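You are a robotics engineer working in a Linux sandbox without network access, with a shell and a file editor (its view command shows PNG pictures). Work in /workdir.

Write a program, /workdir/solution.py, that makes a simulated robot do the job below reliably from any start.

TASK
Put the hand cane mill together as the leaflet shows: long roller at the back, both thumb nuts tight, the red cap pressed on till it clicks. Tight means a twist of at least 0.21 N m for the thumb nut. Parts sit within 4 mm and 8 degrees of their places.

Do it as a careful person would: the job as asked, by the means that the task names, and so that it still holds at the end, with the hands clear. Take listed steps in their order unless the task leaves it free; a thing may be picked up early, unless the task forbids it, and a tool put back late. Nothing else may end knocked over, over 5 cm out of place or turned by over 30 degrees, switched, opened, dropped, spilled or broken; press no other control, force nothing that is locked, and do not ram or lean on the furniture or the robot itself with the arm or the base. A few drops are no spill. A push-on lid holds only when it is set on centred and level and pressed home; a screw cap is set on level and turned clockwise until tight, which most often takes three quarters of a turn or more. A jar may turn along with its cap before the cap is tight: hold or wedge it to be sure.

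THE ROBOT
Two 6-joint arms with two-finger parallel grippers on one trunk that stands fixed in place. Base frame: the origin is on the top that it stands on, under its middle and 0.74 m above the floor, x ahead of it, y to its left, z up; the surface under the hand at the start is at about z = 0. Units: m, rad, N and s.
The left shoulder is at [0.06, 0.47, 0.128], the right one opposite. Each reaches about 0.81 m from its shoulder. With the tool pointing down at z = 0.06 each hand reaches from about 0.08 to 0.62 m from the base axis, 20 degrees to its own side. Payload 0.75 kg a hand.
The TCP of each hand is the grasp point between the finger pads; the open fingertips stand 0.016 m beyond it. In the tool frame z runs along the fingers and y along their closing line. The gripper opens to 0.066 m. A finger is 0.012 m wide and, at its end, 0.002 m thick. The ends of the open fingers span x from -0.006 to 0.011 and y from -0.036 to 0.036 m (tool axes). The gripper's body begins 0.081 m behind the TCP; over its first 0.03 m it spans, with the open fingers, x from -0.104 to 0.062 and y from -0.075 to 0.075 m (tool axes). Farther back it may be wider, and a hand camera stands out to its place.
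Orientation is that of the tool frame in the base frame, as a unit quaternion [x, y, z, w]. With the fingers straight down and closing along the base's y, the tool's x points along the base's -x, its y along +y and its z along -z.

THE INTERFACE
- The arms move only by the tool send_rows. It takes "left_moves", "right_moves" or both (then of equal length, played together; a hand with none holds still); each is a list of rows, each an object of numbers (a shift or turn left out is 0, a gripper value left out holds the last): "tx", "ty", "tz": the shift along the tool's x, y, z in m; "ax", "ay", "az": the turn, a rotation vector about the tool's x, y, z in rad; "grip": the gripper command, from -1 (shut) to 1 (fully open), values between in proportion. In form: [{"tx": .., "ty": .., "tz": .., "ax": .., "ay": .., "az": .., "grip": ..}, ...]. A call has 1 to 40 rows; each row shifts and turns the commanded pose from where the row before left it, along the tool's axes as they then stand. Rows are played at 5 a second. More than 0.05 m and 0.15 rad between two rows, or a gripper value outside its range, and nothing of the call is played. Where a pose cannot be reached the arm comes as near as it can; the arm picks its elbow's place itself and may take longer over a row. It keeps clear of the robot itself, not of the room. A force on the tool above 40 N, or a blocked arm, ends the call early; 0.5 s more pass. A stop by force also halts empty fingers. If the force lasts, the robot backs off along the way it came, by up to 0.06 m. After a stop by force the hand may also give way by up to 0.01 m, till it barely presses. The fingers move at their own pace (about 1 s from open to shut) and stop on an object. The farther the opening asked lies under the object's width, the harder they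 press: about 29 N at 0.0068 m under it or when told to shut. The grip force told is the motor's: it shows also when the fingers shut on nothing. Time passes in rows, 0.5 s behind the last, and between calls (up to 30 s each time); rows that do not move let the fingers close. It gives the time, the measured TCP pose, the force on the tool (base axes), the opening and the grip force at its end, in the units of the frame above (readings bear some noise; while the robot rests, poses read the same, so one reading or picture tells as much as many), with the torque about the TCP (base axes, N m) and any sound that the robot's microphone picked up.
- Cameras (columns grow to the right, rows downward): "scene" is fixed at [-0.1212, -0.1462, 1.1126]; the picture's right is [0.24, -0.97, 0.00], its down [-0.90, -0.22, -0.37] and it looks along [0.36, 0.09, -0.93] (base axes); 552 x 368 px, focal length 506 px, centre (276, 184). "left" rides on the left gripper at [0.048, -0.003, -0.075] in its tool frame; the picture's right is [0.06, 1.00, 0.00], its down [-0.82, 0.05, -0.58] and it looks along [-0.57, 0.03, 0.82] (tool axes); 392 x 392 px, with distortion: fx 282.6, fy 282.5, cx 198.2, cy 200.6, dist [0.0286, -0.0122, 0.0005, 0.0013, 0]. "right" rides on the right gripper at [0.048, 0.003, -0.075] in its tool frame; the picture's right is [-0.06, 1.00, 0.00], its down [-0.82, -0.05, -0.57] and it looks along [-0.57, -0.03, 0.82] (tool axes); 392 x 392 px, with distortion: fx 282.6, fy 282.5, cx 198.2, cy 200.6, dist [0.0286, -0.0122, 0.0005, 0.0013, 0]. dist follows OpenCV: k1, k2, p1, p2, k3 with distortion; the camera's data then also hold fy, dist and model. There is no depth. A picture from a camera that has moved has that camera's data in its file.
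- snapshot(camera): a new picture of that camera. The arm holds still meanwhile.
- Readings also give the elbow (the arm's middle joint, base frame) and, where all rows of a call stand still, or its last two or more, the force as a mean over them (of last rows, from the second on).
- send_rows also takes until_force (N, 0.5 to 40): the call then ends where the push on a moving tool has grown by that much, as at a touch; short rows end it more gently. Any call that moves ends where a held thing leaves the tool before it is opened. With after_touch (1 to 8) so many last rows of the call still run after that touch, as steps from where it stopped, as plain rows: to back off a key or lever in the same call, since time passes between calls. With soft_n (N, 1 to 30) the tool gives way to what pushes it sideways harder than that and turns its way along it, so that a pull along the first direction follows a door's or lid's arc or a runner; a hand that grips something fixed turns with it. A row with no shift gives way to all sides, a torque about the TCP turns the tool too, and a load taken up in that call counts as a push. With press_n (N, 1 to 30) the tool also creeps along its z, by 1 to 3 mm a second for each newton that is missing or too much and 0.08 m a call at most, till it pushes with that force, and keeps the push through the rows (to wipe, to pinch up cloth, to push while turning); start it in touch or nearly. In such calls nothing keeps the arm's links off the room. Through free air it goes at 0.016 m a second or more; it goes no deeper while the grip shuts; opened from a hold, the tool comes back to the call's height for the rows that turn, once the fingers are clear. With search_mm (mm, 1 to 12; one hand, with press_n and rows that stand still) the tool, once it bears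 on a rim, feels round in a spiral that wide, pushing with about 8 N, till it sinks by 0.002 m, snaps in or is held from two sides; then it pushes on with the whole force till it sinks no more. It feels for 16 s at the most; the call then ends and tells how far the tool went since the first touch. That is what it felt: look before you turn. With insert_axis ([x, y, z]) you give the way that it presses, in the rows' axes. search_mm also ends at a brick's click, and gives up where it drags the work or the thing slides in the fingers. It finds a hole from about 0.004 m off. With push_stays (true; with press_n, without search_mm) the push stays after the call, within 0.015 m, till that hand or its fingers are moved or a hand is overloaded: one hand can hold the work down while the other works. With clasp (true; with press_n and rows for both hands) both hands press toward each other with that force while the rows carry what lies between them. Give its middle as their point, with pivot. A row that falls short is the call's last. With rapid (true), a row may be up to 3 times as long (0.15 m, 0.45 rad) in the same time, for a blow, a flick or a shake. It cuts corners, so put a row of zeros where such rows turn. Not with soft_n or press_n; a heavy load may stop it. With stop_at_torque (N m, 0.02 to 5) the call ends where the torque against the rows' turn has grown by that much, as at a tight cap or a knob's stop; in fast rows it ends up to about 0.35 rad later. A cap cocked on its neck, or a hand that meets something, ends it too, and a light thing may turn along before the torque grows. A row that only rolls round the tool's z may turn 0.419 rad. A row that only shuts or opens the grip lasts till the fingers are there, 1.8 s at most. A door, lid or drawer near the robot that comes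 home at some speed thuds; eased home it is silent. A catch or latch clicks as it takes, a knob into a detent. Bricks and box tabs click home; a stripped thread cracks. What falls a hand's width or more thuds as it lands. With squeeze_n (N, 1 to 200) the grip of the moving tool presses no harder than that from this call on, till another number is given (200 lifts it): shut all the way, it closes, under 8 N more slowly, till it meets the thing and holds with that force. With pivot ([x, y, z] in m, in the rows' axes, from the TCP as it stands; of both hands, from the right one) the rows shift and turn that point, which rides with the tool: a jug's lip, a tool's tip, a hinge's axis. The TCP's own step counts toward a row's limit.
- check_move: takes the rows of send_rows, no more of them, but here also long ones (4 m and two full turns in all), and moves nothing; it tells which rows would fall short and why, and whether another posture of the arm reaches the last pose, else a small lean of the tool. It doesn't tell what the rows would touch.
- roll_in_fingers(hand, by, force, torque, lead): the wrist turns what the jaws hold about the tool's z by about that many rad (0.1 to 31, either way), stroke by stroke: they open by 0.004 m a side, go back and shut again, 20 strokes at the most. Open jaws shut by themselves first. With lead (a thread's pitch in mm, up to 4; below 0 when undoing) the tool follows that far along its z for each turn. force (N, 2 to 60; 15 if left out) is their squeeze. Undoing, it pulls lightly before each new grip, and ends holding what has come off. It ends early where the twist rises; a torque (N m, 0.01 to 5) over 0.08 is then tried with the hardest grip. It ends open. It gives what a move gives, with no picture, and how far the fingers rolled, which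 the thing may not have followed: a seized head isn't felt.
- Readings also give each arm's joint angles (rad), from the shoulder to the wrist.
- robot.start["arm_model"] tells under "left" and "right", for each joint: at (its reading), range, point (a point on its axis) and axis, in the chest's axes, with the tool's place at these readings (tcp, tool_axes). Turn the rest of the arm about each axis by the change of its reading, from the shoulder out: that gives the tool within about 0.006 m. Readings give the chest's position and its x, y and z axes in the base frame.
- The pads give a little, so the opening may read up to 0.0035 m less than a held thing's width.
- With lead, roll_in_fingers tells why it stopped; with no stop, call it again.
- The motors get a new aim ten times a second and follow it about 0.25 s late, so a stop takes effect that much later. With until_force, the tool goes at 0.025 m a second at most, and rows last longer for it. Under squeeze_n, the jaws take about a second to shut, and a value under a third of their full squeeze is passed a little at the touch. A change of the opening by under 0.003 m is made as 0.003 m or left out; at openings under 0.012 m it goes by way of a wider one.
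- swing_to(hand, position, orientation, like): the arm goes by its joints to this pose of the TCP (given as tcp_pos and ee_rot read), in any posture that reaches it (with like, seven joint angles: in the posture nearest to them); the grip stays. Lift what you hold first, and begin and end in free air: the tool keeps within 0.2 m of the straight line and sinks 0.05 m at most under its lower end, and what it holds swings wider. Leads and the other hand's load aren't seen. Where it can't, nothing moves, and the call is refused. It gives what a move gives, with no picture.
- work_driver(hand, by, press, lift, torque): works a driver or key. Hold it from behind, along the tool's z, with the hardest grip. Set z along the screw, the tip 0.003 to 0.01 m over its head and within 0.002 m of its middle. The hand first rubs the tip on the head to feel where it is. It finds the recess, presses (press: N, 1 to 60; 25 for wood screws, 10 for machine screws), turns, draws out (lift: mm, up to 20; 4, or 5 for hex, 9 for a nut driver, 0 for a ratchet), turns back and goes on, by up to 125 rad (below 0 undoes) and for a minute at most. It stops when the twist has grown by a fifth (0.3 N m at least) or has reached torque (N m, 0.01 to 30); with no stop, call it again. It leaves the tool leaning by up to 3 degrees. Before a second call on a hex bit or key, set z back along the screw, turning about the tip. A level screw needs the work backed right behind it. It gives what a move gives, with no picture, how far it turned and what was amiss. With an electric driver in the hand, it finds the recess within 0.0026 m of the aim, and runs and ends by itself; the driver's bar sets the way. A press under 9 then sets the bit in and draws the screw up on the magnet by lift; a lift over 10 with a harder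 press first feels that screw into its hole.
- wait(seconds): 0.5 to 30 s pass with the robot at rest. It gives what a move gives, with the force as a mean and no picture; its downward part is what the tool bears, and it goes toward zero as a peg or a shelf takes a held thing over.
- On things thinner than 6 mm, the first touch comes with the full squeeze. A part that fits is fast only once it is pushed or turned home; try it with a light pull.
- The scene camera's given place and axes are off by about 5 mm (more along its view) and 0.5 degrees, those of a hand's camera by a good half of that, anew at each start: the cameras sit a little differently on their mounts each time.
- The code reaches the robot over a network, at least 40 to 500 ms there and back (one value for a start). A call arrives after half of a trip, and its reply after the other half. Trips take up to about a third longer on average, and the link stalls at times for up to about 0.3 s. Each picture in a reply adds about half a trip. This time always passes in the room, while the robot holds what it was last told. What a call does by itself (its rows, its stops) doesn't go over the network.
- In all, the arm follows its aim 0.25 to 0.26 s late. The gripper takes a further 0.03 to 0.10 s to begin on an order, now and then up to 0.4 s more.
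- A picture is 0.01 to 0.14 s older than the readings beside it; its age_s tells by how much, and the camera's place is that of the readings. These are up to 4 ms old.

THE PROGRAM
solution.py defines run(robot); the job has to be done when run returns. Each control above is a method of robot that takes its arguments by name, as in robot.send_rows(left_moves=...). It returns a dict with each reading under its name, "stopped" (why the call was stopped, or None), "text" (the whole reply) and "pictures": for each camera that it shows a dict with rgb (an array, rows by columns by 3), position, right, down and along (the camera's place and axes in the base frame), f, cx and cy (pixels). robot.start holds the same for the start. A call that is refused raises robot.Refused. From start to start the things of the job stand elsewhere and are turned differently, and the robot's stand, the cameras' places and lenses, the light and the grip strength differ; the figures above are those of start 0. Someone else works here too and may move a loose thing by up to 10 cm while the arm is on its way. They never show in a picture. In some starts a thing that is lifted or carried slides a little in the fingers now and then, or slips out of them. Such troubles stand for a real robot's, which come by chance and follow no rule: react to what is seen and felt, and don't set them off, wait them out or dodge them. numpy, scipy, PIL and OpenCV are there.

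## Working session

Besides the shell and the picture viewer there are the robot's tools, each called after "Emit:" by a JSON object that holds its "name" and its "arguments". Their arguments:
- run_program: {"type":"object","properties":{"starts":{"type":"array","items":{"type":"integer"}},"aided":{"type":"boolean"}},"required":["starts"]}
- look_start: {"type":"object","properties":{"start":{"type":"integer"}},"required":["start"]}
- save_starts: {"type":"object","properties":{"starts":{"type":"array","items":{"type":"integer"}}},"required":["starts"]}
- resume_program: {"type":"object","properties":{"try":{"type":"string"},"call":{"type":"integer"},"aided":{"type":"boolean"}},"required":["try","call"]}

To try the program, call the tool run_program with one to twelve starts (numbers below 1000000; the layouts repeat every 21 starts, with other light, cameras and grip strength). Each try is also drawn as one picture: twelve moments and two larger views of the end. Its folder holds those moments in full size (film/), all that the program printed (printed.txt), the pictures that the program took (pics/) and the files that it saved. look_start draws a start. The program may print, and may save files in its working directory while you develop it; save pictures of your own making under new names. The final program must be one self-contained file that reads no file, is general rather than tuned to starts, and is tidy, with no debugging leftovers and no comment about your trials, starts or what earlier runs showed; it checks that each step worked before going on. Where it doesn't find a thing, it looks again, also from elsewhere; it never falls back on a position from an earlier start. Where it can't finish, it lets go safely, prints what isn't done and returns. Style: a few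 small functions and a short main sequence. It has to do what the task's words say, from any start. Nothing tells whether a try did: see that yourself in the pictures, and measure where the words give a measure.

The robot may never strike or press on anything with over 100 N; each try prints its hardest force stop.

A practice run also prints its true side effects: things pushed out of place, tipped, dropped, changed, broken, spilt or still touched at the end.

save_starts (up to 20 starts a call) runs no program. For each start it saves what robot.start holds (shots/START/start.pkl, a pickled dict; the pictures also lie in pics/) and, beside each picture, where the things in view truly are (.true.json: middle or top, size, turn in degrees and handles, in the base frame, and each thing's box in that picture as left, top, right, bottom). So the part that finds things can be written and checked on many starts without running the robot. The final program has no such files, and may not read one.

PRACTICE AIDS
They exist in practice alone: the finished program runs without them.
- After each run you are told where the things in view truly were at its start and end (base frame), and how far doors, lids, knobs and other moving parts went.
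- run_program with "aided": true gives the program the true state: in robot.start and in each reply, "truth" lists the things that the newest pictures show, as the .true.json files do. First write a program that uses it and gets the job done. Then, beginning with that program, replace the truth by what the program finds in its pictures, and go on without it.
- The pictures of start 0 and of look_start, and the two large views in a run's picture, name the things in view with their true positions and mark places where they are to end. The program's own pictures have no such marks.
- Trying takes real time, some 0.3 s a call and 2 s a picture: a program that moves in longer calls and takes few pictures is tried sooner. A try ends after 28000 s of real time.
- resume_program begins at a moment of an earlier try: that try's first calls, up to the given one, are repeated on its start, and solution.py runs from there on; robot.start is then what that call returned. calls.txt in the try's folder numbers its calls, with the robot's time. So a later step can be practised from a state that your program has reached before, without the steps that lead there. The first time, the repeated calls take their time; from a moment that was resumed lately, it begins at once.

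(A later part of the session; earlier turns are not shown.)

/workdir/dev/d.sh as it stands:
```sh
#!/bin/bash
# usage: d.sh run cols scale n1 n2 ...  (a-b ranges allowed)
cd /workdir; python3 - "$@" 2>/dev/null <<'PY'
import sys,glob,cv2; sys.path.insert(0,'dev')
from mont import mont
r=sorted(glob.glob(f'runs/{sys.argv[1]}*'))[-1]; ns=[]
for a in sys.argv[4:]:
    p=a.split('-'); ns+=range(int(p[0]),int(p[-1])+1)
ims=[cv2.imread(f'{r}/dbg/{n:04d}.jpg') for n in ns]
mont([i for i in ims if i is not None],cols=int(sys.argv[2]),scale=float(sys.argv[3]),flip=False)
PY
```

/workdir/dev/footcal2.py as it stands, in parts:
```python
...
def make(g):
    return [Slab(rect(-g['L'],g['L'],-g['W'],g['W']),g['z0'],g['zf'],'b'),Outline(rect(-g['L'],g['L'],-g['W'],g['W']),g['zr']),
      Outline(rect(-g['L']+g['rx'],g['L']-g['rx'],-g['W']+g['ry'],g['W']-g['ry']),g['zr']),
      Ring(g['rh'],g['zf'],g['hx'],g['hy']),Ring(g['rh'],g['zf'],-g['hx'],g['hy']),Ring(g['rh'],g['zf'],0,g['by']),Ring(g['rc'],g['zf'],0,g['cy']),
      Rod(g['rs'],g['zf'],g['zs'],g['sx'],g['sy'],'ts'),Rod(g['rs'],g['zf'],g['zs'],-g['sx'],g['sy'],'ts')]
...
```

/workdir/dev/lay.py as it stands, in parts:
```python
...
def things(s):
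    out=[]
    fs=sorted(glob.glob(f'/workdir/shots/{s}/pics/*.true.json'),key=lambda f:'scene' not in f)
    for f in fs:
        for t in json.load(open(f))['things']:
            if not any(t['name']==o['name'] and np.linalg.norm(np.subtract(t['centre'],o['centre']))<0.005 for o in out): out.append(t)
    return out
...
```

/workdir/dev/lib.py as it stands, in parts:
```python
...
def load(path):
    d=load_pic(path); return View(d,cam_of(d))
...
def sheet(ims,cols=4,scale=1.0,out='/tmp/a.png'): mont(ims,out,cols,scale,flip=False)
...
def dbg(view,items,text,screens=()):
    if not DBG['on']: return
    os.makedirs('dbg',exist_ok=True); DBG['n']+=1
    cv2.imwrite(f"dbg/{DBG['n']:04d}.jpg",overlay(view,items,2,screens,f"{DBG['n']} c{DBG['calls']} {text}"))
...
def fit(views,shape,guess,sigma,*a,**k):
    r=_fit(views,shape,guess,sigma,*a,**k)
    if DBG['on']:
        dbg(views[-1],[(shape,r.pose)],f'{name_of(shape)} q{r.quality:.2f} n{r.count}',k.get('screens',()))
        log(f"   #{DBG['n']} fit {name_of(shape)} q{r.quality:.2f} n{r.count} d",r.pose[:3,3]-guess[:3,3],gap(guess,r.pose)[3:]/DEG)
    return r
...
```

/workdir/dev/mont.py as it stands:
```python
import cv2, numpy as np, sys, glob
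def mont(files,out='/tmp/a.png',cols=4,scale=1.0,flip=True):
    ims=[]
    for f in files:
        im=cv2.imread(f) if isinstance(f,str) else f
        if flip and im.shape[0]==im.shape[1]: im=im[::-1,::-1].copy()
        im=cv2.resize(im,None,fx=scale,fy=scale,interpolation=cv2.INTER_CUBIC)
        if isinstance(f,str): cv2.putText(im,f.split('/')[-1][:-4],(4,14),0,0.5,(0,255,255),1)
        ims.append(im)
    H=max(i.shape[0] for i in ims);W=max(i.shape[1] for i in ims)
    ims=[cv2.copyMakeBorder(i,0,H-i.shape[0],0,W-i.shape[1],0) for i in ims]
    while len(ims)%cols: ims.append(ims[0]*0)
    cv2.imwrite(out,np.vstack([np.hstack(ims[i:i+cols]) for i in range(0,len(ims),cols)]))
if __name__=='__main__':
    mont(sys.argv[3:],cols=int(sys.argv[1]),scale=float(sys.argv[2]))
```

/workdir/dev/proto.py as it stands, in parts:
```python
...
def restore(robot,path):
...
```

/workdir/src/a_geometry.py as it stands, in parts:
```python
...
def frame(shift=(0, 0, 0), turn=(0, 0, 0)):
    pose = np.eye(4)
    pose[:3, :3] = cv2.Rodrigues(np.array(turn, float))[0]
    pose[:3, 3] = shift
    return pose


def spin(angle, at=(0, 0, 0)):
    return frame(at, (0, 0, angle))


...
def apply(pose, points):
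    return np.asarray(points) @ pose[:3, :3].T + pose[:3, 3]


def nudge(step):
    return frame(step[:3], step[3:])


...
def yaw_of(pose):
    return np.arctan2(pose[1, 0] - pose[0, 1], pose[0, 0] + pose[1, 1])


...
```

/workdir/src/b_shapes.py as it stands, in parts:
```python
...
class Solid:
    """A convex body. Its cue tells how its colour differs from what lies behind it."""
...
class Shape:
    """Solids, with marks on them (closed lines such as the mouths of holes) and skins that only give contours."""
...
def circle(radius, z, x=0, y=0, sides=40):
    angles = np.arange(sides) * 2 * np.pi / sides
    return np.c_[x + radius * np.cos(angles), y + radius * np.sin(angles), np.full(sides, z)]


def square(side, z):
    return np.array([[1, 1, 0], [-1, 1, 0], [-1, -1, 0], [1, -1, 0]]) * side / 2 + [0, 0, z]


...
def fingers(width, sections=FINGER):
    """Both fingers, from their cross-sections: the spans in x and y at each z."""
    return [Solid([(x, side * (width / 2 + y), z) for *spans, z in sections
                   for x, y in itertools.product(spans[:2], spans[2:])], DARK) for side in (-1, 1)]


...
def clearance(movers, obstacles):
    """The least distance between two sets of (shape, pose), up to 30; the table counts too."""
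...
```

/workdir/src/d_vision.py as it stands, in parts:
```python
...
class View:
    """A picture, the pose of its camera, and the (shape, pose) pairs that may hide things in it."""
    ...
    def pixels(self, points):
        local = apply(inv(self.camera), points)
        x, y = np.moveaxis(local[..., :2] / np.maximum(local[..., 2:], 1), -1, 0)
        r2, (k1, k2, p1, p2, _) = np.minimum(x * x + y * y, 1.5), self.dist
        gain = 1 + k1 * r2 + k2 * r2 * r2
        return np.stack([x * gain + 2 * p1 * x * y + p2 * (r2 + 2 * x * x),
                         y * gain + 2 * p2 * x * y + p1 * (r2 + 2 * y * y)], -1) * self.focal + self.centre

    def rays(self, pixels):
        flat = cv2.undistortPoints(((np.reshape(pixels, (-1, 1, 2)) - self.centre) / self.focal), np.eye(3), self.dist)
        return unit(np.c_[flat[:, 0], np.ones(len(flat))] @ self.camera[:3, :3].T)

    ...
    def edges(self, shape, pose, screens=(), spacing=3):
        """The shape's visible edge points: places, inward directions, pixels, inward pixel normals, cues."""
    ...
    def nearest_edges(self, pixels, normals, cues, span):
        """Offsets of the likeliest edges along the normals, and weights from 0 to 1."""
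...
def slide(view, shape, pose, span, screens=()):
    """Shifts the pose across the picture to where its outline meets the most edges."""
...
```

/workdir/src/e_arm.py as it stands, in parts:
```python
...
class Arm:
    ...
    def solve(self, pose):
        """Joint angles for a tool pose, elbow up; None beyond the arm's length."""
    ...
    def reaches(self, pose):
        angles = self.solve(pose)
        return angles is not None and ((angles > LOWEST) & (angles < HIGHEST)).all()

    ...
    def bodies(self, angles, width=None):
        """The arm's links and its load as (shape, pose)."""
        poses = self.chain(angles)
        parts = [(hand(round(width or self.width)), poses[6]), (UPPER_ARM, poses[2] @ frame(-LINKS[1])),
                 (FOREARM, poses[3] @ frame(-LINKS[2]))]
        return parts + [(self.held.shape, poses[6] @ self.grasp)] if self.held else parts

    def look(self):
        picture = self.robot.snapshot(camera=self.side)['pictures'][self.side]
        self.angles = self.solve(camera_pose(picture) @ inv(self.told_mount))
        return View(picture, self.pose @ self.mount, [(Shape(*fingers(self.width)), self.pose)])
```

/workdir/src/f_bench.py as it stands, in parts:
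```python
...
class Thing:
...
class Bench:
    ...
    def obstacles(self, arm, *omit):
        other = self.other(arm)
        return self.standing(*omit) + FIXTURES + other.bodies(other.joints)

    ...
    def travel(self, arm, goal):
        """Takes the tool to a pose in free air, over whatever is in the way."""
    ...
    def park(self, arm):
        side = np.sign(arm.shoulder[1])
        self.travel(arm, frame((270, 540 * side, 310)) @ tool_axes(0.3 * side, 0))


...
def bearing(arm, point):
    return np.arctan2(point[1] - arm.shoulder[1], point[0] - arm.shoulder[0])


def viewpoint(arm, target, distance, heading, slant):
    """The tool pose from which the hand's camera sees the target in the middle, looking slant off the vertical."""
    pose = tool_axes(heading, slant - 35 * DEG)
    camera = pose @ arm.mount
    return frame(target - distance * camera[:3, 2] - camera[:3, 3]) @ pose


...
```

View /tmp/a.png

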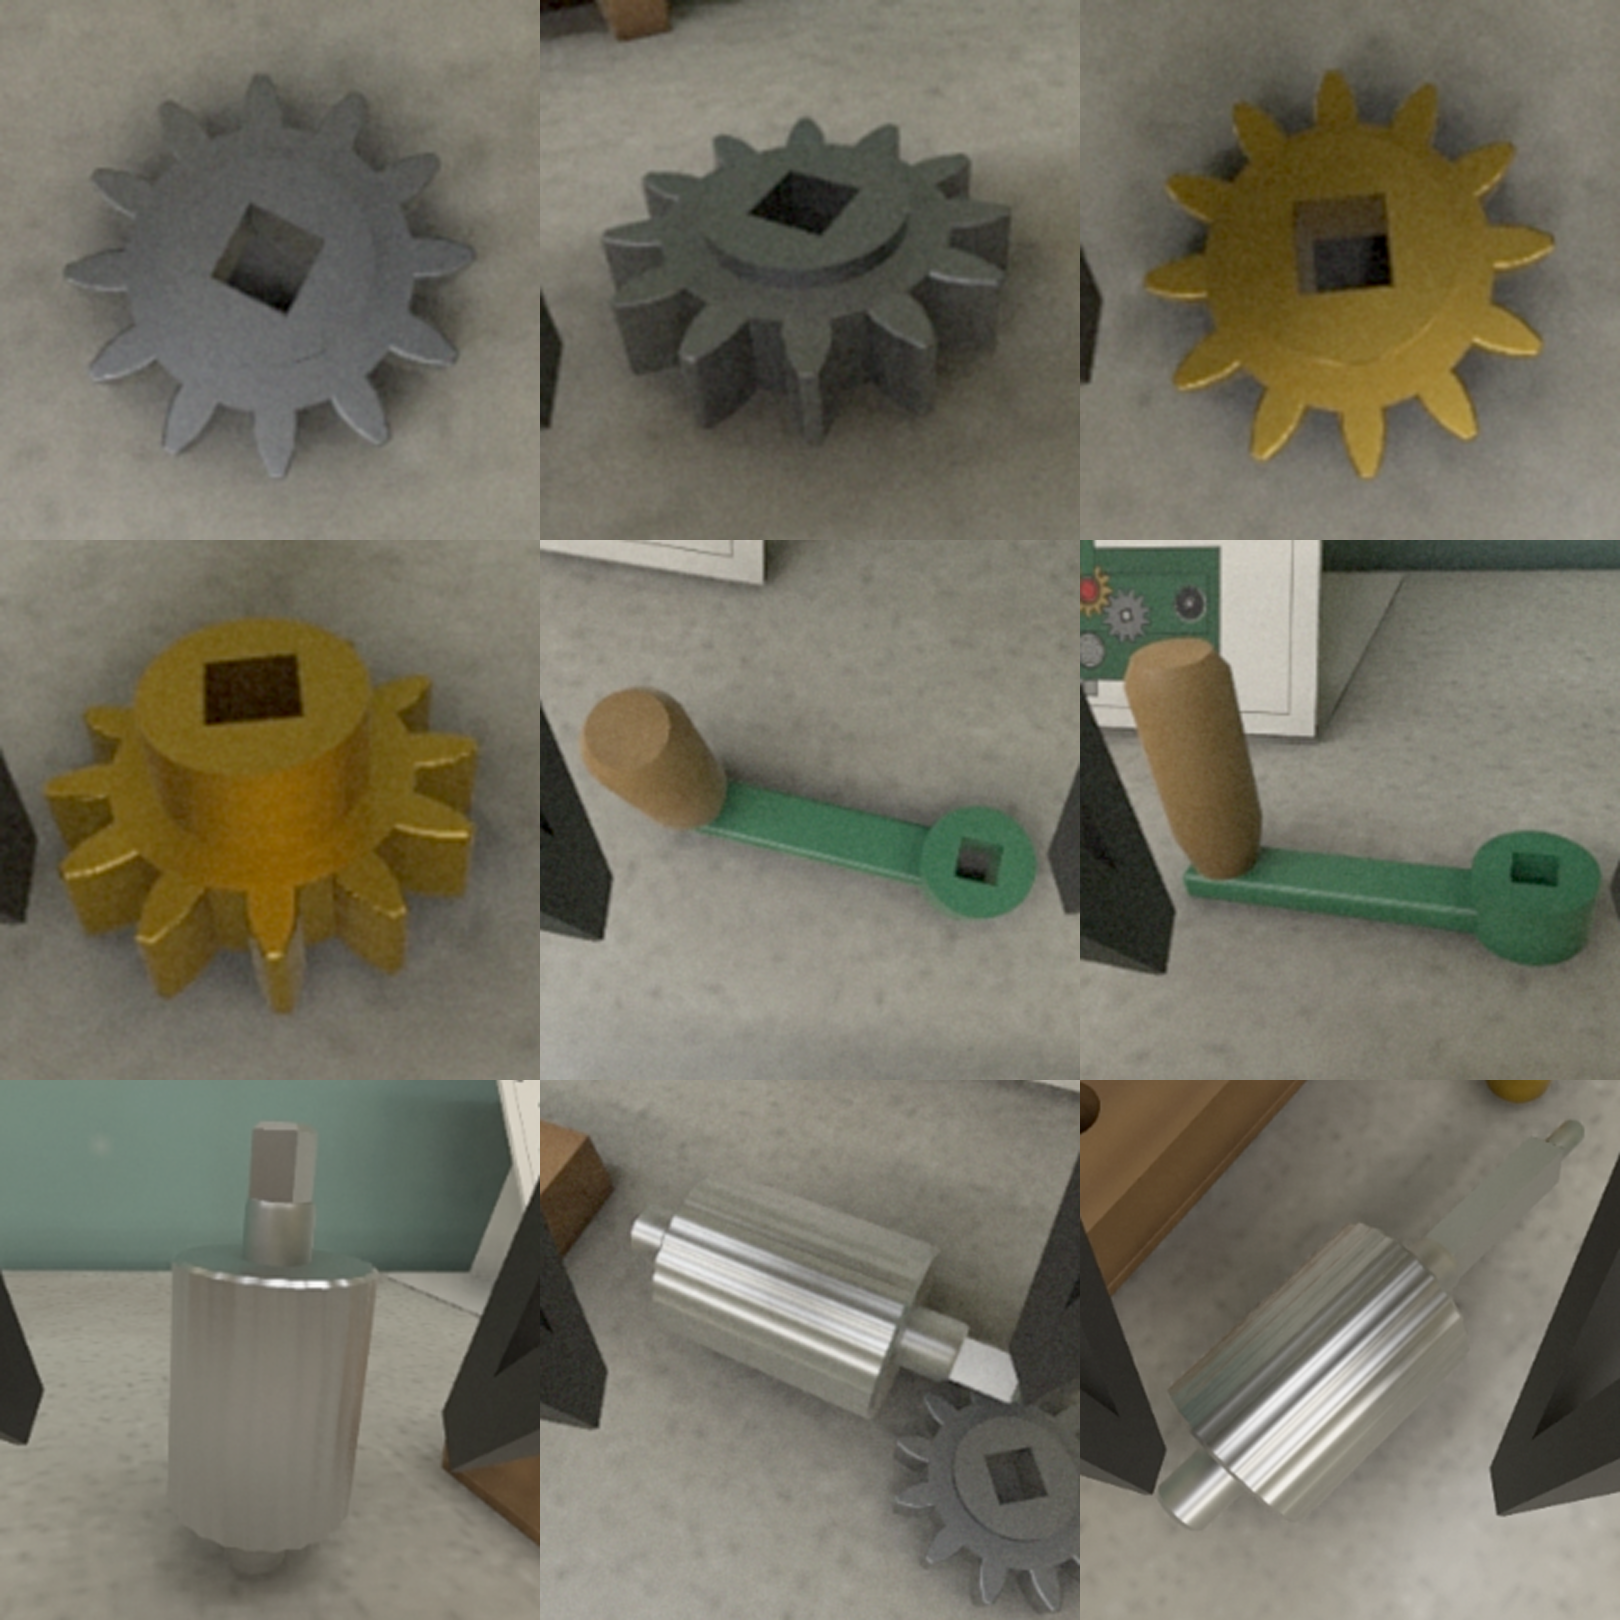

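```bash
cd /workdir; cat > dev/dims.py <<'E'
from lib import *
from scipy.spatial import cKDTree
def dims(views,poses,make,G,keys,spans=(5,3,2,2),sig=(10,10,10,.03,.03,.1),gs=2.0):
    G=dict(G); P0=[p.copy() for p in poses]; poses=list(poses); G0=dict(G)
    for span in spans:
        sh=make(G); J=[];r=[];w=[]; n=len(keys)+6*len(views)
        alts=[make({**G,k:G[k]+0.3}) for k in keys]
        for i,(v,T) in enumerate(zip(views,poses)):
            pts,inw,px,nm,c=v.edges(sh,T,spacing=2); off,wt=v.nearest_edges(px,nm,c,span)
            gain=((v.pixels(pts+.1*inw)-px)*nm).sum(1)/.1; pull=gain[:,None]*inw@T[:3,:3]
            A=np.zeros((len(px),n)); A[:,len(keys)+6*i:len(keys)+6*i+6]=np.c_[pull,np.cross(apply(inv(T),pts),pull)]
            for k,s in enumerate(alts):
                _,_,p2,n2,_=v.edges(s,T,spacing=.4); d,j=cKDTree(np.c_[p2,6*n2]).query(np.c_[px,6*nm])
                A[:,k]=np.where(d<2,((p2[j]-px)*n2[j]).sum(1)/0.3,0)
            J.append(A);r.append(off);w.append(wt)
        J=np.vstack(J);r=np.concatenate(r);w=np.concatenate(w)
        pr=np.r_[np.full(len(keys),1/gs**2),np.tile(1/np.array(sig)**2,len(views))]
        cur=np.r_[[G[k]-G0[k] for k in keys],np.concatenate([gap(a,b) for a,b in zip(P0,poses)])]; x=np.zeros(n)
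        for sc in np.array([.6,.35,.25,.25])*span:
            t=.25*w/(sc+(r-J@x)**2/sc)**2; H=J.T@(t[:,None]*J)+np.diag(pr); x=np.linalg.solve(H,J.T@(t*r)-pr*cur)
        for k,d in zip(keys,x): G[k]+=d
        poses=[T@nudge(x[len(keys)+6*i:][:6]) for i,T in enumerate(poses)]
    sd=np.sqrt(np.diag(np.linalg.inv(H)))
    print({k:f'{G[k]:.2f}±{s:.2f}' for k,s in zip(keys,sd)},'q',np.mean(w*(abs(r-J@x)<.8)).round(2))
    return G,poses
def zoom(v,sh,T,size=520):
    px=v.pixels(apply(T,sh.points)); c=(px.min(0)+px.max(0))/2; r=(px.max(0)-px.min(0)).max()/2+10; s=size/(2*r)
    M=np.array([[s,0,size/2-s*c[0]],[0,s,size/2-s*c[1]]])
    im=cv2.warpAffine((255*v.image[:,:,::-1]**.7).astype(np.uint8),M,(size,size),flags=cv2.INTER_CUBIC)
    for p in v.edges(sh,T,spacing=2.5)[2]: cv2.circle(im,tuple(np.round(M@np.r_[p,1]).astype(int)),1,(255,0,255),-1)
    return im[::-1,::-1].copy()
def P5(n): return load(glob.glob(f'/workdir/runs/005_start0/pics/{n:03d}_*.png')[0])
def aimed(v,T,sh,uv):
    c=apply(T,sh.middle); e=v.camera[:3,3]; r=v.rays([391-np.array(uv,float)])[0]
    return frame(e+r*norm(c-e)-c)@T
def best(v,sh,T,yaws=(0,),span=15):
    rs=[fit([v],sh,T@spin(y),[8,8,8,.04,.04,.1],start=slide(v,sh,T@spin(y),span),spans=(8,5,3,2,2)) for y in yaws]
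    return max(rs,key=lambda r:r.quality).pose
E
cat > dev/m1.py <<'E'
from dims import *
def gearp(g):
    tooth=[(g['r0'],-g['w0']),(20.5,-g['w1']),(23,-g['w2']),(25.9,-g['w3'])]; tooth+=[(r,-w) for r,w in tooth[::-1]]
    teeth=np.vstack([apply(spin(k*30*DEG+g['ph']*DEG),[(r,w,g['t']) for r,w in tooth]) for k in range(12)])
    return Shape(rod((g['r0'],0),(g['r0'],g['t']),cue=UNSEEN),rod((g['hr'],g['t']),(g['hr'],g['top'])),marks=[(teeth,ANY),(square(g['sq'],g['top']),ANY)])
o=[]
G=dict(r0=18.5,w0=2.3,w1=2.5,w2=1.9,w3=.6,t=12,hr=13,top=15,sq=10.6,ph=0)
vs=[P5(37),P5(40)]; sh=gearp(G)
T=spin(0,(274,-500,0)); Ps=[best(v,sh,aimed(v,T,sh,uv),np.arange(12)*7.5*DEG) for v,uv in zip(vs,[(195,208),(185,205)])]
G,Ps=dims(vs,Ps,gearp,G,['r0','w0','w1','w2','w3','t','hr','sq','ph']); o+=[zoom(v,gearp(G),T) for v,T in zip(vs,Ps)]; print([yaw_of(p)/DEG for p in Ps])
G.update(top=24); vs=[P5(45),P5(47)]; sh=gearp(G)
c=vs[0].camera; r=vs[0].rays([391-np.array([185,220.])])[0]; T=frame((c[:3,3]+r*(12-c[2,3])/r[2])*[1,1,0])
Ps=[best(v,sh,aimed(v,T,sh,uv),np.arange(12)*7.5*DEG) for v,uv in zip(vs,[(185,220),(180,220)])]
G,Ps=dims(vs,Ps,gearp,G,['r0','w0','w1','w2','w3','t','hr','sq','ph']); o+=[zoom(v,gearp(G),T) for v,T in zip(vs,Ps)]
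def crank(g): return Shape(rod((14,0),(14,g['h']),cue=GREEN),box((0,g['L']),(-g['w'],g['w']),(g['z0'],g['t']),GREEN),rod((g['r0'],g['t']),(g['r'],g['za']),(g['r'],g['zb']),(g['r1'],63),at=(g['x'],0),cue=BRASS),marks=[(square(g['sq'],g['h']),ANY)])
G=dict(h=16,L=85,w=7,z0=0,t=8,r0=7,r=10,za=14,zb=58,r1=7.5,x=77,sq=10.6); sh=crank(G); vs=[P5(64),P5(66)]
T=spin(88*DEG,(478,-345,0))@frame((-36.5,0,0)); Ps=[best(v,sh,aimed(v,T,sh,uv),span=30) for v,uv in zip(vs,[(190,190),(180,180)])]
G,Ps=dims(vs,Ps,crank,G,['h','L','w','t','r0','r','za','zb','r1','x','sq']); o+=[zoom(v,crank(G),T) for v,T in zip(vs,Ps)]
def plate(g): return Shape(box((-123,123),(-27,27),(0,8),GREEN),marks=[(circle(g['r'],8,x,y+g['y']),ANY) for x,y in BEARINGS]+[(circle(g['rs'],8,x,g['ys']),ANY) for x,_ in STUDS])
G=dict(r=8,y=-11.1,rs=4.7,ys=0); sh=plate(G); vs=[P5(52),P5(56),P5(59)]
T=spin(-81*DEG,(383,-403,14)); Ps=[best(v,sh,T,(0,np.pi),span=40) for v in vs]
G,Ps=dims(vs,Ps,plate,G,['r','y']); o+=[zoom(v,plate(G),T) for v,T in zip(vs,Ps)]
sheet(o,3)
E
cd dev; python3 m1.py
```

```text
{'r0': '18.09±0.08', 'w0': '2.68±0.10', 'w1': '2.65±0.07', 'w2': '2.15±0.07', 'w3': '0.86±0.09', 't': '11.61±0.09', 'hr': '12.96±0.08', 'sq': '10.49±0.09', 'ph': '-0.13±0.76'} q 0.73
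[np.float64(50.9006562824913), np.float64(50.712996629208156)]
{'r0': '18.17±0.08', 'w0': '2.83±0.11', 'w1': '2.60±0.08', 'w2': '2.04±0.07', 'w3': '0.78±0.09', 't': '10.32±0.23', 'hr': '12.68±0.06', 'sq': '10.49±0.10', 'ph': '-0.14±0.78'} q 0.58
{'h': '15.76±0.25', 'L': '86.24±0.46', 'w': '7.50±0.16', 't': '6.47±0.29', 'r0': '7.35±0.38', 'r': '10.78±0.11', 'za': '14.45±1.57', 'zb': '57.79±0.58', 'r1': '7.89±0.36', 'x': '77.15±0.43', 'sq': '10.18±0.19'} q 0.63
{'r': '8.16±0.05', 'y': '-11.37±0.08'} q 0.69
```

View /tmp/a.png

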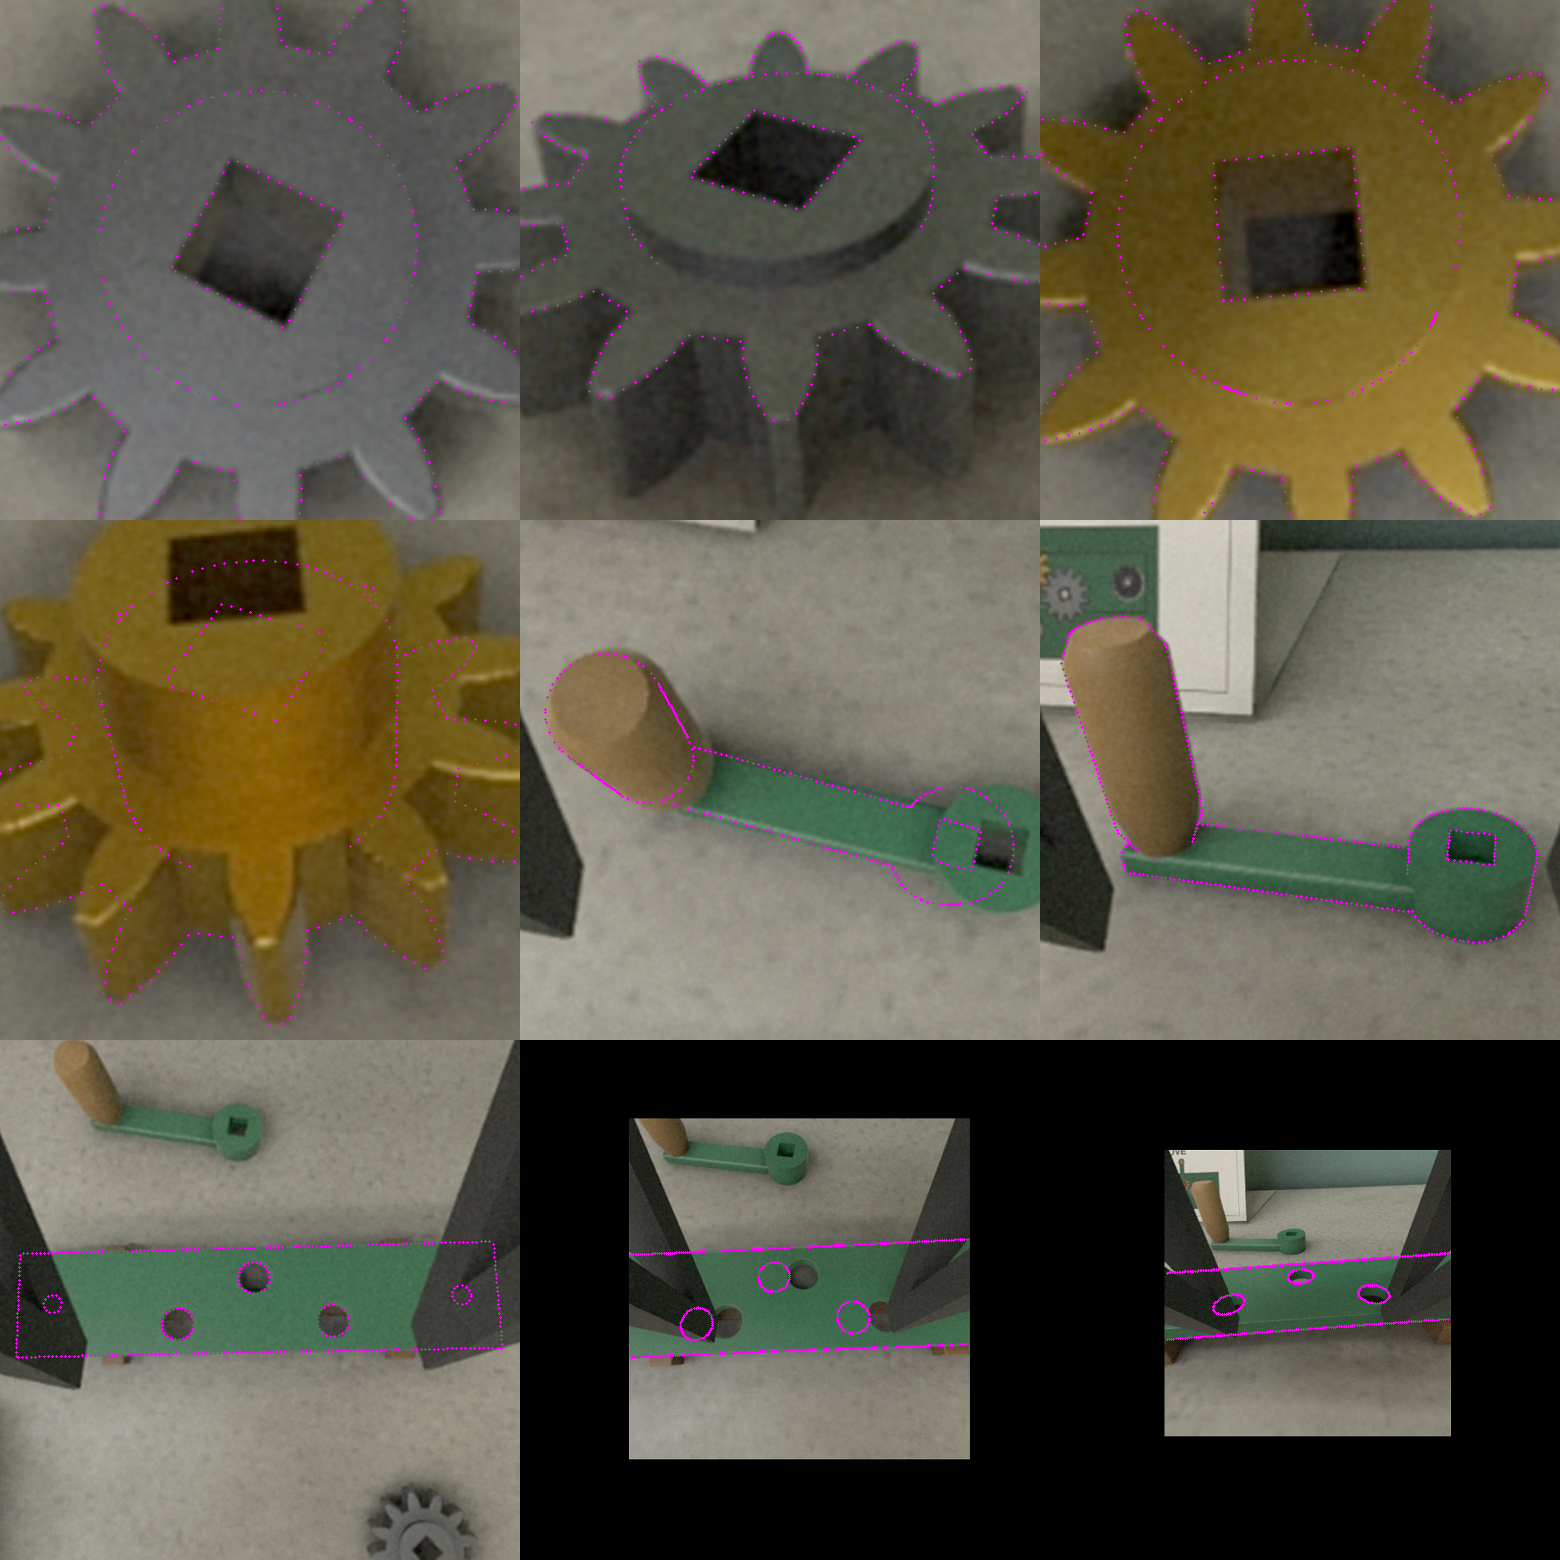

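```bash
cd /workdir; python3 - <<'E'
import sys; sys.path.insert(0,'dev')
from lib import *
A,T=pickle.load(open('dev/s2_cal.pkl','rb'))
for n,p,f in T: print(n,p[:3,3],round(yaw_of(p)/DEG))
im=cv2.imread('shots/2/pics/000_scene.png'); cv2.imwrite('/tmp/a.png',cv2.resize(im,None,fx=2,fy=2,interpolation=cv2.INTER_CUBIC))
E
cat runs/014_start2/calls.txt | head -5; ls runs/014_start2; cat runs/014_start2/printed.txt | head -30
```

```text
foot [273.28  55.19   0.  ] -93
bush [398. -49.   0.] -22
long roller [470. 342.   0.] 164
drive gear [ 277. -279.    0.] 80
bush [287. 333.   0.] -63
short roller [554. 370.   0.] 95
gear [  33. -114.    0.] 13
bush [173. 396.   0.] -124
short roller [219. 252.   0.] -6
gear [ 257. -467.    0.] -113
spacer [139. 164.   0.] 12
spacer [236. 304.   0.] 5
cup [427.  75.   0.] 86
plate [ 391. -329.   14.] -94
crank [ 285.41 -345.55    0.  ] 176
nut [ 349. -157.    0.] -8
1 0.1 s snapshot
2 1.2 s swing_to
3 1.4 s snapshot
4 2.4 s swing_to
5 7.3 s send_rows
calls.pkl
calls.txt
dbg
film
film.png
log.txt
pics
printed.txt
solution.py
Traceback (most recent call last):
  File "solution.py", line 6, in run
    show(b,L)
    ~~~~^^^^^
  File "/workdir/dev/proto.py", line 53, in show
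    o=b.other(a); s=np.sign(a.shoulder[1]); T=gpose((270,10*s,250),-1.2*s,0); b.travel(a,T); c=apply(a.pose@a.grasp,a.held.shape.middle)
                                                                              ~~~~~~~~^^^^^
  File "/workdir/src/f_bench.py", line 47, in travel
    raise Trouble('a pose is out of reach')
lib.Trouble: a pose is out of reach
```

View /tmp/a.png

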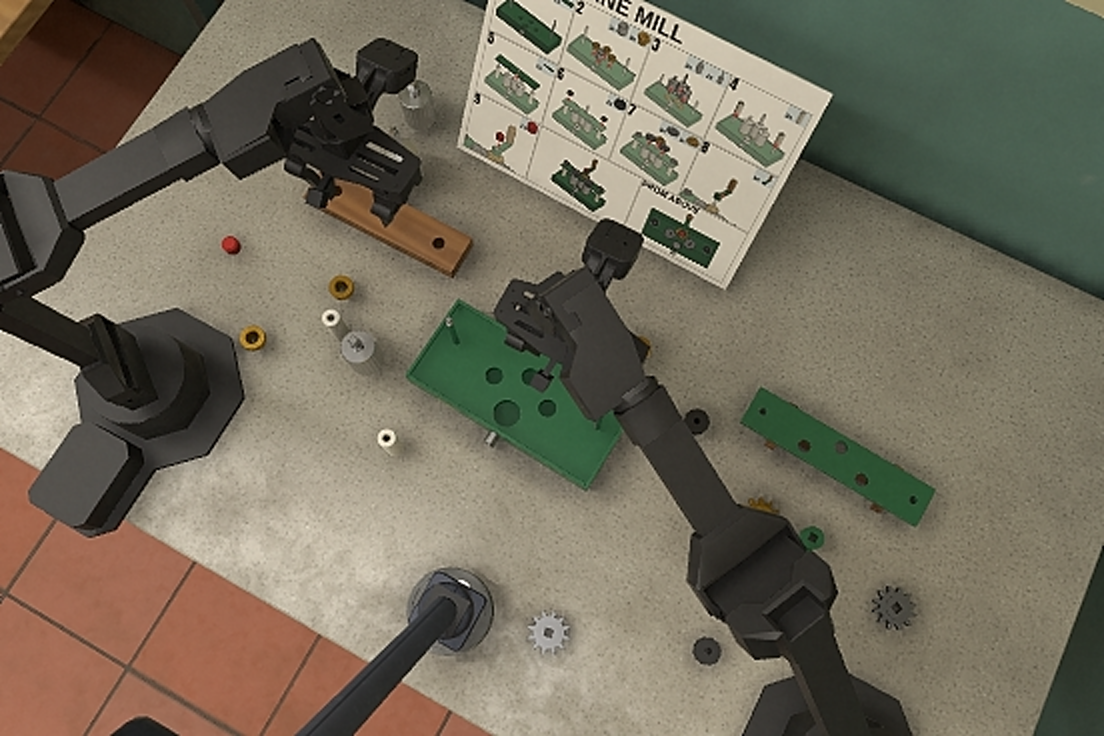

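```bash
cd /workdir; python3 - <<'E'
import sys; sys.path.insert(0,'dev')
from lib import *
v=load('shots/2/pics/000_scene.png')
def at(u,w,z):
    r=v.rays([[u/2-.25,w/2-.25]])[0]; e=v.camera[:3,3]; return e+r*(z-e[2])/r[2]
for n,a in dict(cap=(231,244,12),nut=(707,651,16),rackend=(464,255,25),rackhole=(438,243,25),rack2=(307,200,25),leafL=(458,148,0),leafR=(726,289,0),bush=(342,287,22)).items(): print(n,at(*a))
E
cat > solution.py <<'E'
import sys; sys.path.insert(0,'/workdir/dev')
from proto import *
def run(robot):
    b=restore(robot,'/workdir/dev/s2_cal.pkl'); L,R=b.arms
    lf=Thing('cap',frame()); lf.shape=Shape(box((560,760),(-170,310),(0,330))); b.things.append(lf)
    out=[]
    def tour(a,name,c,views):
        c=np.array(c,float)
        for d,aside,slant in views:
            for k in (0,20,40,70):
                g=viewpoint(a,c,d+k,bearing(a,c)+aside,slant)
                if a.reaches(g) and clearance(a.bodies(a.solve(g)),b.obstacles(a))>22:
                    try: b.travel(a,g)
                    except Trouble: continue
                    v=a.look(); out.append((name,v.image.astype(np.float16),v.camera,v.focal,v.centre,v.dist,a.pose,a.width)); dbg(v,[],name); break
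    tour(L,'long',(470,342,70),[(190,0,1.3),(190,.6,1.2),(190,-.6,1.0),(200,0,.6)])
    tour(L,'short',(554,370,60),[(170,.3,1.3),(170,0,.9)])
    tour(L,'rack',(420,260,20),[(300,0,.4),(250,.6,.9)])
    tour(L,'cap',(290,505,8),[(140,0,1.2),(140,.8,1.1),(140,0,.5)])
    tour(L,'bush',(173,396,11),[(140,0,1.0),(140,.8,1.1),(140,1.5,.5)])
    tour(L,'cup',(427,75,15),[(140,0,1.0),(140,.6,.8),(140,0,.5)])
    b.park(L)
    tour(R,'nut',(349,-157,8),[(140,0,1.2),(140,.8,1.1),(140,0,.4)])
    tour(R,'drive',(277,-279,12),[(140,.4,1.1),(140,0,.5)])
    tour(R,'crank',(250,-343,25),[(170,.8,1.1),(170,1.4,.6)])
    tour(R,'plate',(391,-329,18),[(320,0,.3),(220,1.2,.7),(220,-1.0,1.1)])
    tour(R,'leaflet',(600,70,130),[(480,0,1.2),(480,.2,1.0)])
    b.park(R)
    pickle.dump(out,open('tour.pkl','wb'))
E
```

```text
cap [264.19 501.99  12.  ]
nut [  95.84 -286.92   16.  ]
rackend [394.59 214.62  25.  ]
rackhole [393.1  253.55  25.  ]
rack2 [363.54 440.37  25.  ]
leafL [538.32 309.13   0.  ]
leafR [ 526.17 -111.4     0.  ]
bush [280.39 334.24  22.  ]
```

Emit:
{"name": "resume_program", "arguments": {"try": "014_start2", "call": 33, "aided": true}}

```text
start 2: the program ran to its end; ended at 253 s after 43 calls; force stops 0; side effects: none; picture: runs/016_start2/film.png
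truly, at the start (base frame, m): mill foot middle [0.266, 0.056, 0.061], turned -94.0 degrees; bush middle [0.398, -0.049, 0.011], turned -22.0 degrees; long roller middle [0.47, 0.342, 0.07], turned 164.0 degrees; drive gear middle [0.277, -0.279, 0.012], turned 80.0 degrees; bush middle [0.287, 0.333, 0.011], turned -63.0 degrees; short roller middle [0.554, 0.37, 0.052], turned 95.0 degrees; gear middle [0.033, -0.114, 0.008], turned 13.0 degrees; bush middle [0.173, 0.396, 0.011], turned -124.0 degrees; short roller middle [0.219, 0.252, 0.052], turned -6.0 degrees; gear middle [0.257, -0.467, 0.008], turned -113.0 degrees; spacer middle [0.139, 0.164, 0.034], turned 12.0 degrees; spacer middle [0.236, 0.304, 0.034], turned 5.0 degrees; strainer cup middle [0.427, 0.075, 0.015], turned 86.0 degrees; bearing plate middle [0.391, -0.329, 0.018], turned -94.0 degrees; crank middle [0.249, -0.343, 0.032], turned 176.0 degrees; thumb nut middle [0.349, -0.157, 0.008], turned -8.0 degrees
truly, at the end (base frame, m): mill foot middle [0.266, 0.056, 0.061], turned -94.0 degrees; bush middle [0.398, -0.049, 0.011], turned -22.0 degrees; long roller middle [0.47, 0.342, 0.07], turned 164.0 degrees; drive gear middle [0.277, -0.279, 0.012], turned 80.0 degrees; bush middle [0.287, 0.333, 0.011], turned -63.0 degrees; short roller middle [0.554, 0.37, 0.052], turned 95.0 degrees; gear middle [0.033, -0.114, 0.008], turned 13.0 degrees; bush middle [0.173, 0.396, 0.011], turned -124.0 degrees; short roller middle [0.219, 0.252, 0.052], turned -6.0 degrees; gear middle [0.257, -0.467, 0.008], turned -113.0 degrees; spacer middle [0.139, 0.164, 0.034], turned 12.0 degrees; spacer middle [0.236, 0.304, 0.034], turned 5.0 degrees; strainer cup middle [0.427, 0.075, 0.015],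 turned 86.0 degrees; bearing plate middle [0.391, -0.329, 0.018], turned -94.0 degrees; crank middle [0.249, -0.343, 0.032], turned 176.0 degrees; thumb nut middle [0.349, -0.157, 0.008], turned -8.0 degrees
```

```bash
cd /workdir; ls runs/016_start2/dbg | wc -l; dev/d.sh 016 6 0.4 1-30
```

```text
19
```

View /tmp/a.png

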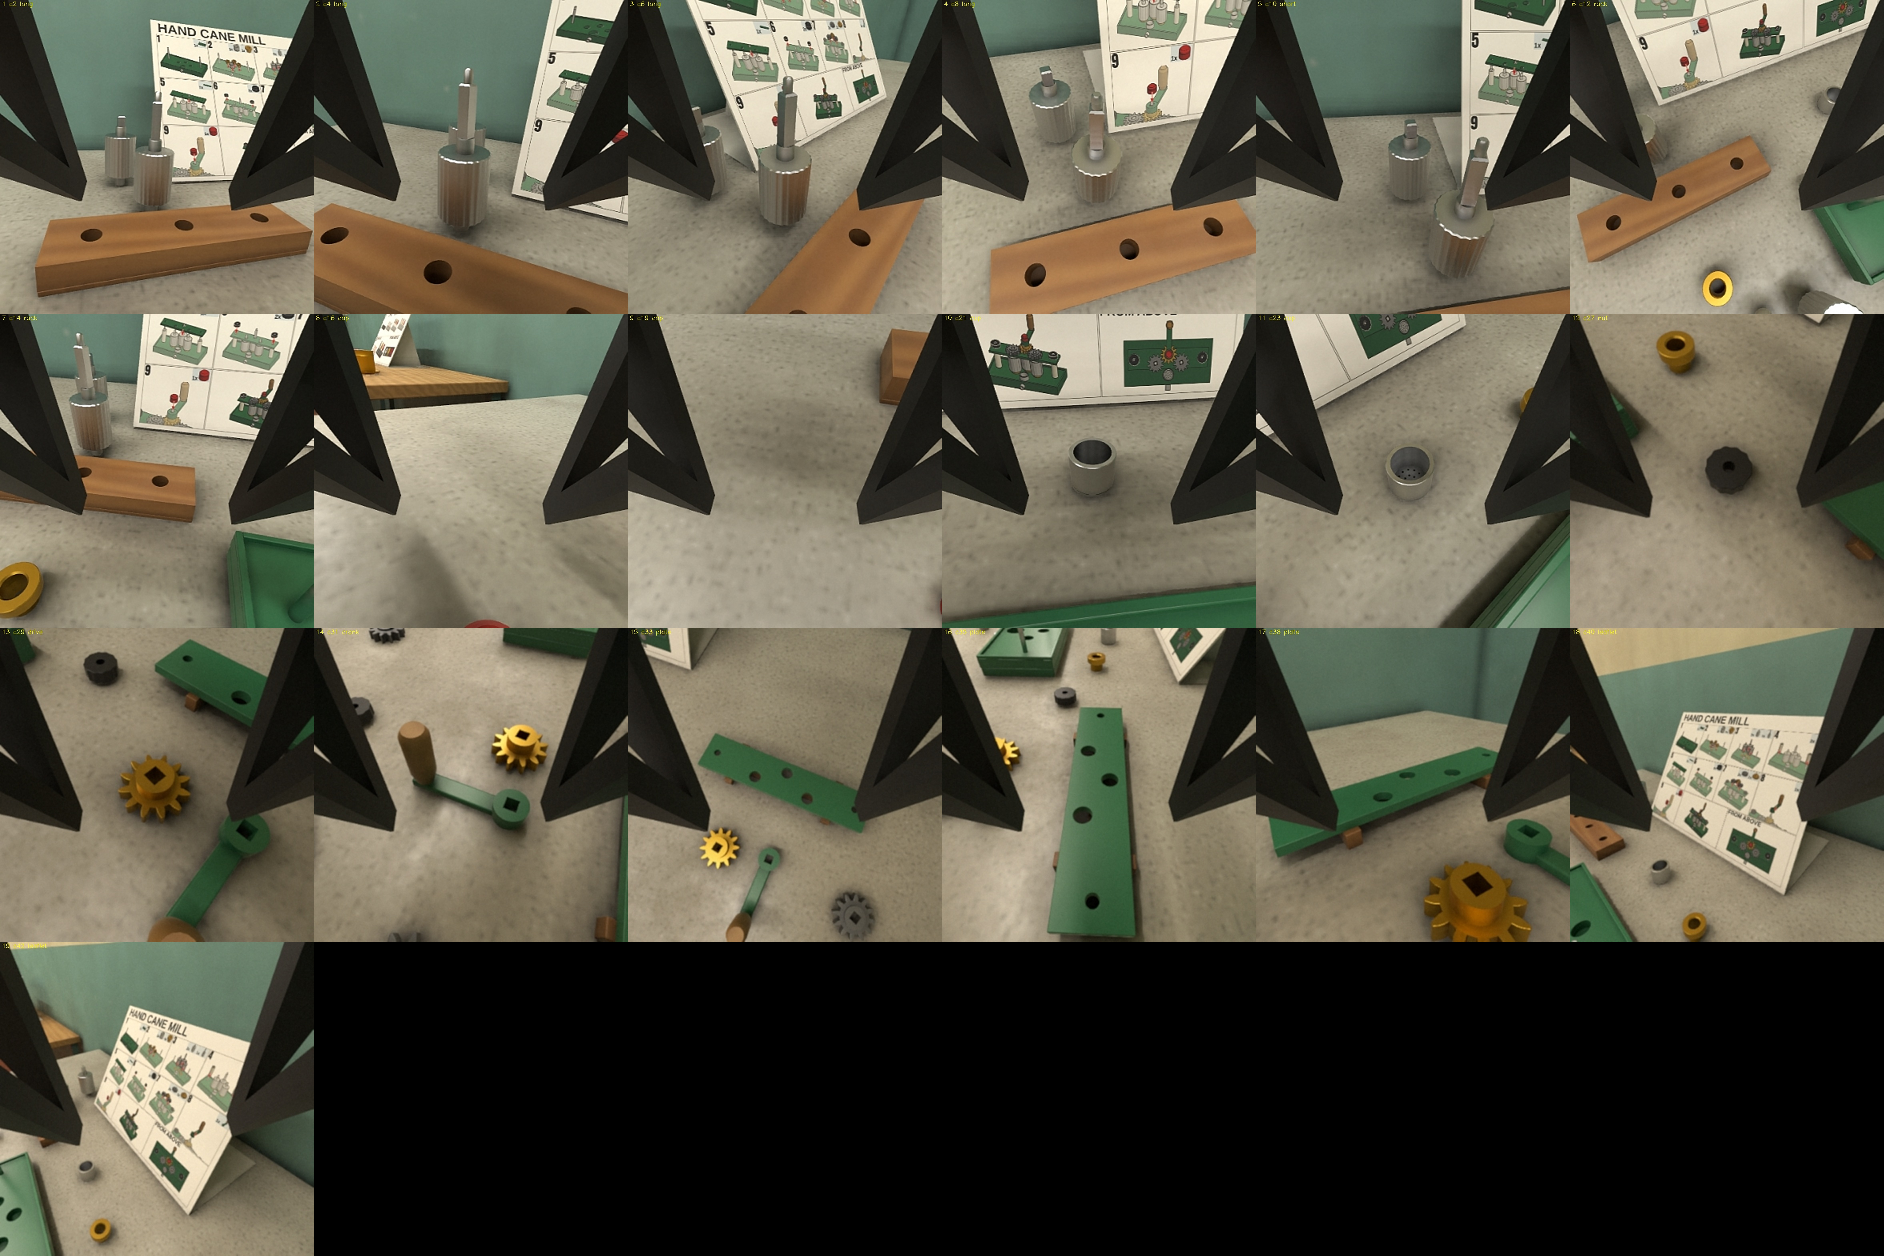

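```bash
cd /workdir; cat >> dev/dims.py <<'E'
def tour(path):
    out=[]
    for name,im,cam,f,c,d,pose,w in pickle.load(open(path,'rb')):
        v=View(dict(rgb=im.astype(np.float32)*255,f=f[0],fy=f[1],cx=c[0]+.5,cy=c[1]+.5,dist=d),cam,[(Shape(*fingers(w)),pose)]); out.append(v)
    return [None]+out
E
cat > dev/m2.py <<'E'
from dims import *
V=tour('/workdir/runs/016_start2/tour.pkl'); o=[]
def sq(s,z,c=0.): return square(s,z)
def rol(g,long=True):
    top=g['top']
    parts=[rod((g['rj']-1,0),(g['rj'],1),(g['rj'],g['z0'])),rod((g['R']-.7,g['z0']),(g['R'],g['z0']+.7),(g['R'],g['z1']-.7),(g['R']-.7,g['z1'])),rod((g['ru'],g['z1']),(g['ru'],g['z2'])),Solid(np.r_[square(g['sq'],g['z2']),square(g['sq'],top-1),square(g['sq']-2,top)])]
    if long: parts.append(rod((g['rp'],top),(g['rp'],g['H']-1),(g['rp']-1,g['H'])))
    return Shape(*parts)
G=dict(rj=7,z0=15,R=21.8,z1=74,ru=7,z2=87,sq=10,top=129,rp=3.5,H=139.4); sh=rol(G)
vs=[V[i] for i in (1,2,3,4,7)]; T=spin(164*DEG,(470,342,0)); Ps=[fit([v],sh,T,[3,3,2,.01,.01,.02],start=slide(v,sh,T,12)).pose for v in vs]
G,Ps=dims(vs,Ps,rol,G,['rj','z0','R','z1','ru','z2','sq','top','rp'],sig=(2,2,1,.01,.01,.02)); o+=[zoom(v,rol(G),T) for v,T in zip(vs[:3],Ps)]; print(np.array([p[:3,3] for p in Ps]))
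rs=lambda g:rol(g,False); G['top']=104; sh=rs(G)
vs=[V[i] for i in (1,4,5)]; T=spin(95*DEG,(554,370,0)); Ps=[fit([v],sh,T,[3,3,2,.01,.01,.02],start=slide(v,sh,T,12)).pose for v in vs]
G,Ps=dims(vs,Ps,rs,G,['rj','z0','R','z1','ru','z2','sq'],sig=(2,2,1,.01,.01,.02)); o+=[zoom(v,rs(G),T) for v,T in zip(vs[2:],Ps[2:])]; print(np.array([p[:3,3] for p in Ps]))
def rack(g): return Shape(box((-g['L'],g['L']),(-g['W'],g['W']),(0,g['h']),BRASS),marks=[(circle(g['r'],g['h'],x*g['p']),DARK) for x in(-1,0,1)])
G=dict(L=118,W=25,h=22,r=8,p=78); sh=rack(G); vs=[V[i] for i in (1,4,6,7)]; T=spin(92*DEG,(390,331,0)); Ps=[best(v,sh,T,span=20) for v in vs]
G,Ps=dims(vs,Ps,rack,G,['L','W','h','r','p'],spans=(12,8,5,3,2),sig=(4,4,1,.01,.01,.05),gs=6); o+=[zoom(v,rack(G),T) for v,T in zip(vs[:3:2],Ps[:3:2])]; print(np.array([p[:3,3] for p in Ps]))
def cup(g): return Shape(rod((g['r']-g['c'],0),(g['r'],g['c']),(g['r'],29.3),(g['r']-.7,30)),marks=[(circle(g['ri'],30),DARK)])
G=dict(r=16,c=1.5,ri=13); sh=cup(G); vs=[V[10],V[11]]; T=frame((427,75,0)); Ps=[best(v,sh,T,span=20) for v in vs]
G,Ps=dims(vs,Ps,cup,G,['c','ri'],sig=(2,2,1,.01,.01,.02)); o+=[zoom(v,cup(G),T) for v,T in zip(vs[:1],Ps)]; print(np.array([p[:3,3] for p in Ps]))
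def plate(g): return Shape(box((-123,123),(-27,27),(0,8),GREEN),marks=[(circle(g['r'],8,x,y+g['y']),ANY) for x,y in BEARINGS]+[(circle(g['rs'],8,x,g['ys']),ANY) for x,_ in STUDS])
G=dict(r=8,y=-11.1,rs=4.7,ys=0); sh=plate(G); vs=[V[i] for i in (13,15,16,17)]
T=spin(-94*DEG,(391,-329,14)); Ps=[best(v,sh,T,span=10) for v in vs]
G,Ps=dims(vs,Ps,plate,G,['r','y','rs','ys']); o+=[zoom(v,plate(G),T) for v,T in zip(vs[2:3],Ps[2:])]
sh=SHAPES['nut']; o+=[zoom(V[13],sh,best(V[13],sh,frame((349,-157,0))))]
sheet(o,3)
E
cd dev; python3 m2.py
```

```text
{'rj': '7.56±0.39', 'z0': '16.02±0.49', 'R': '22.13±0.09', 'z1': '74.08±0.36', 'ru': '7.46±0.10', 'z2': '86.34±0.60', 'sq': '9.92±0.08', 'top': '128.03±0.34', 'rp': '3.44±0.11'} q 0.73
[[468.72 345.39  -1.55]
 [466.48 346.59  -1.03]
 [467.04 343.11  -0.75]
 [466.84 343.89  -1.96]
 [468.5  345.72  -0.69]]
{'rj': '7.14±0.56', 'z0': '16.73±0.60', 'R': '22.11±0.13', 'z1': '74.49±0.47', 'ru': '7.53±0.19', 'z2': '87.11±0.63', 'sq': '9.68±0.24'} q 0.68
[[550.83 375.09  -1.09]
 [551.67 372.94  -2.68]
 [550.9  373.31  -2.1 ]]
{'L': '117.87±0.46', 'W': '28.68±0.13', 'h': '17.04±0.42', 'r': '8.62±0.07', 'p': '81.98±0.33'} q 0.8
[[383.42 328.81  11.23]
 [395.84 331.4    0.9 ]
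 [397.01 332.21   1.29]
 [385.53 336.15  13.61]]
{'c': '2.02±0.41', 'ri': '12.91±0.07'} q 0.72
[[426.9   77.61  -3.35]
 [425.79  77.68  -2.42]]
{'r': '8.12±0.07', 'y': '-11.44±0.11', 'rs': '4.52±0.13', 'ys': '-0.39±0.18'} q 0.97
```

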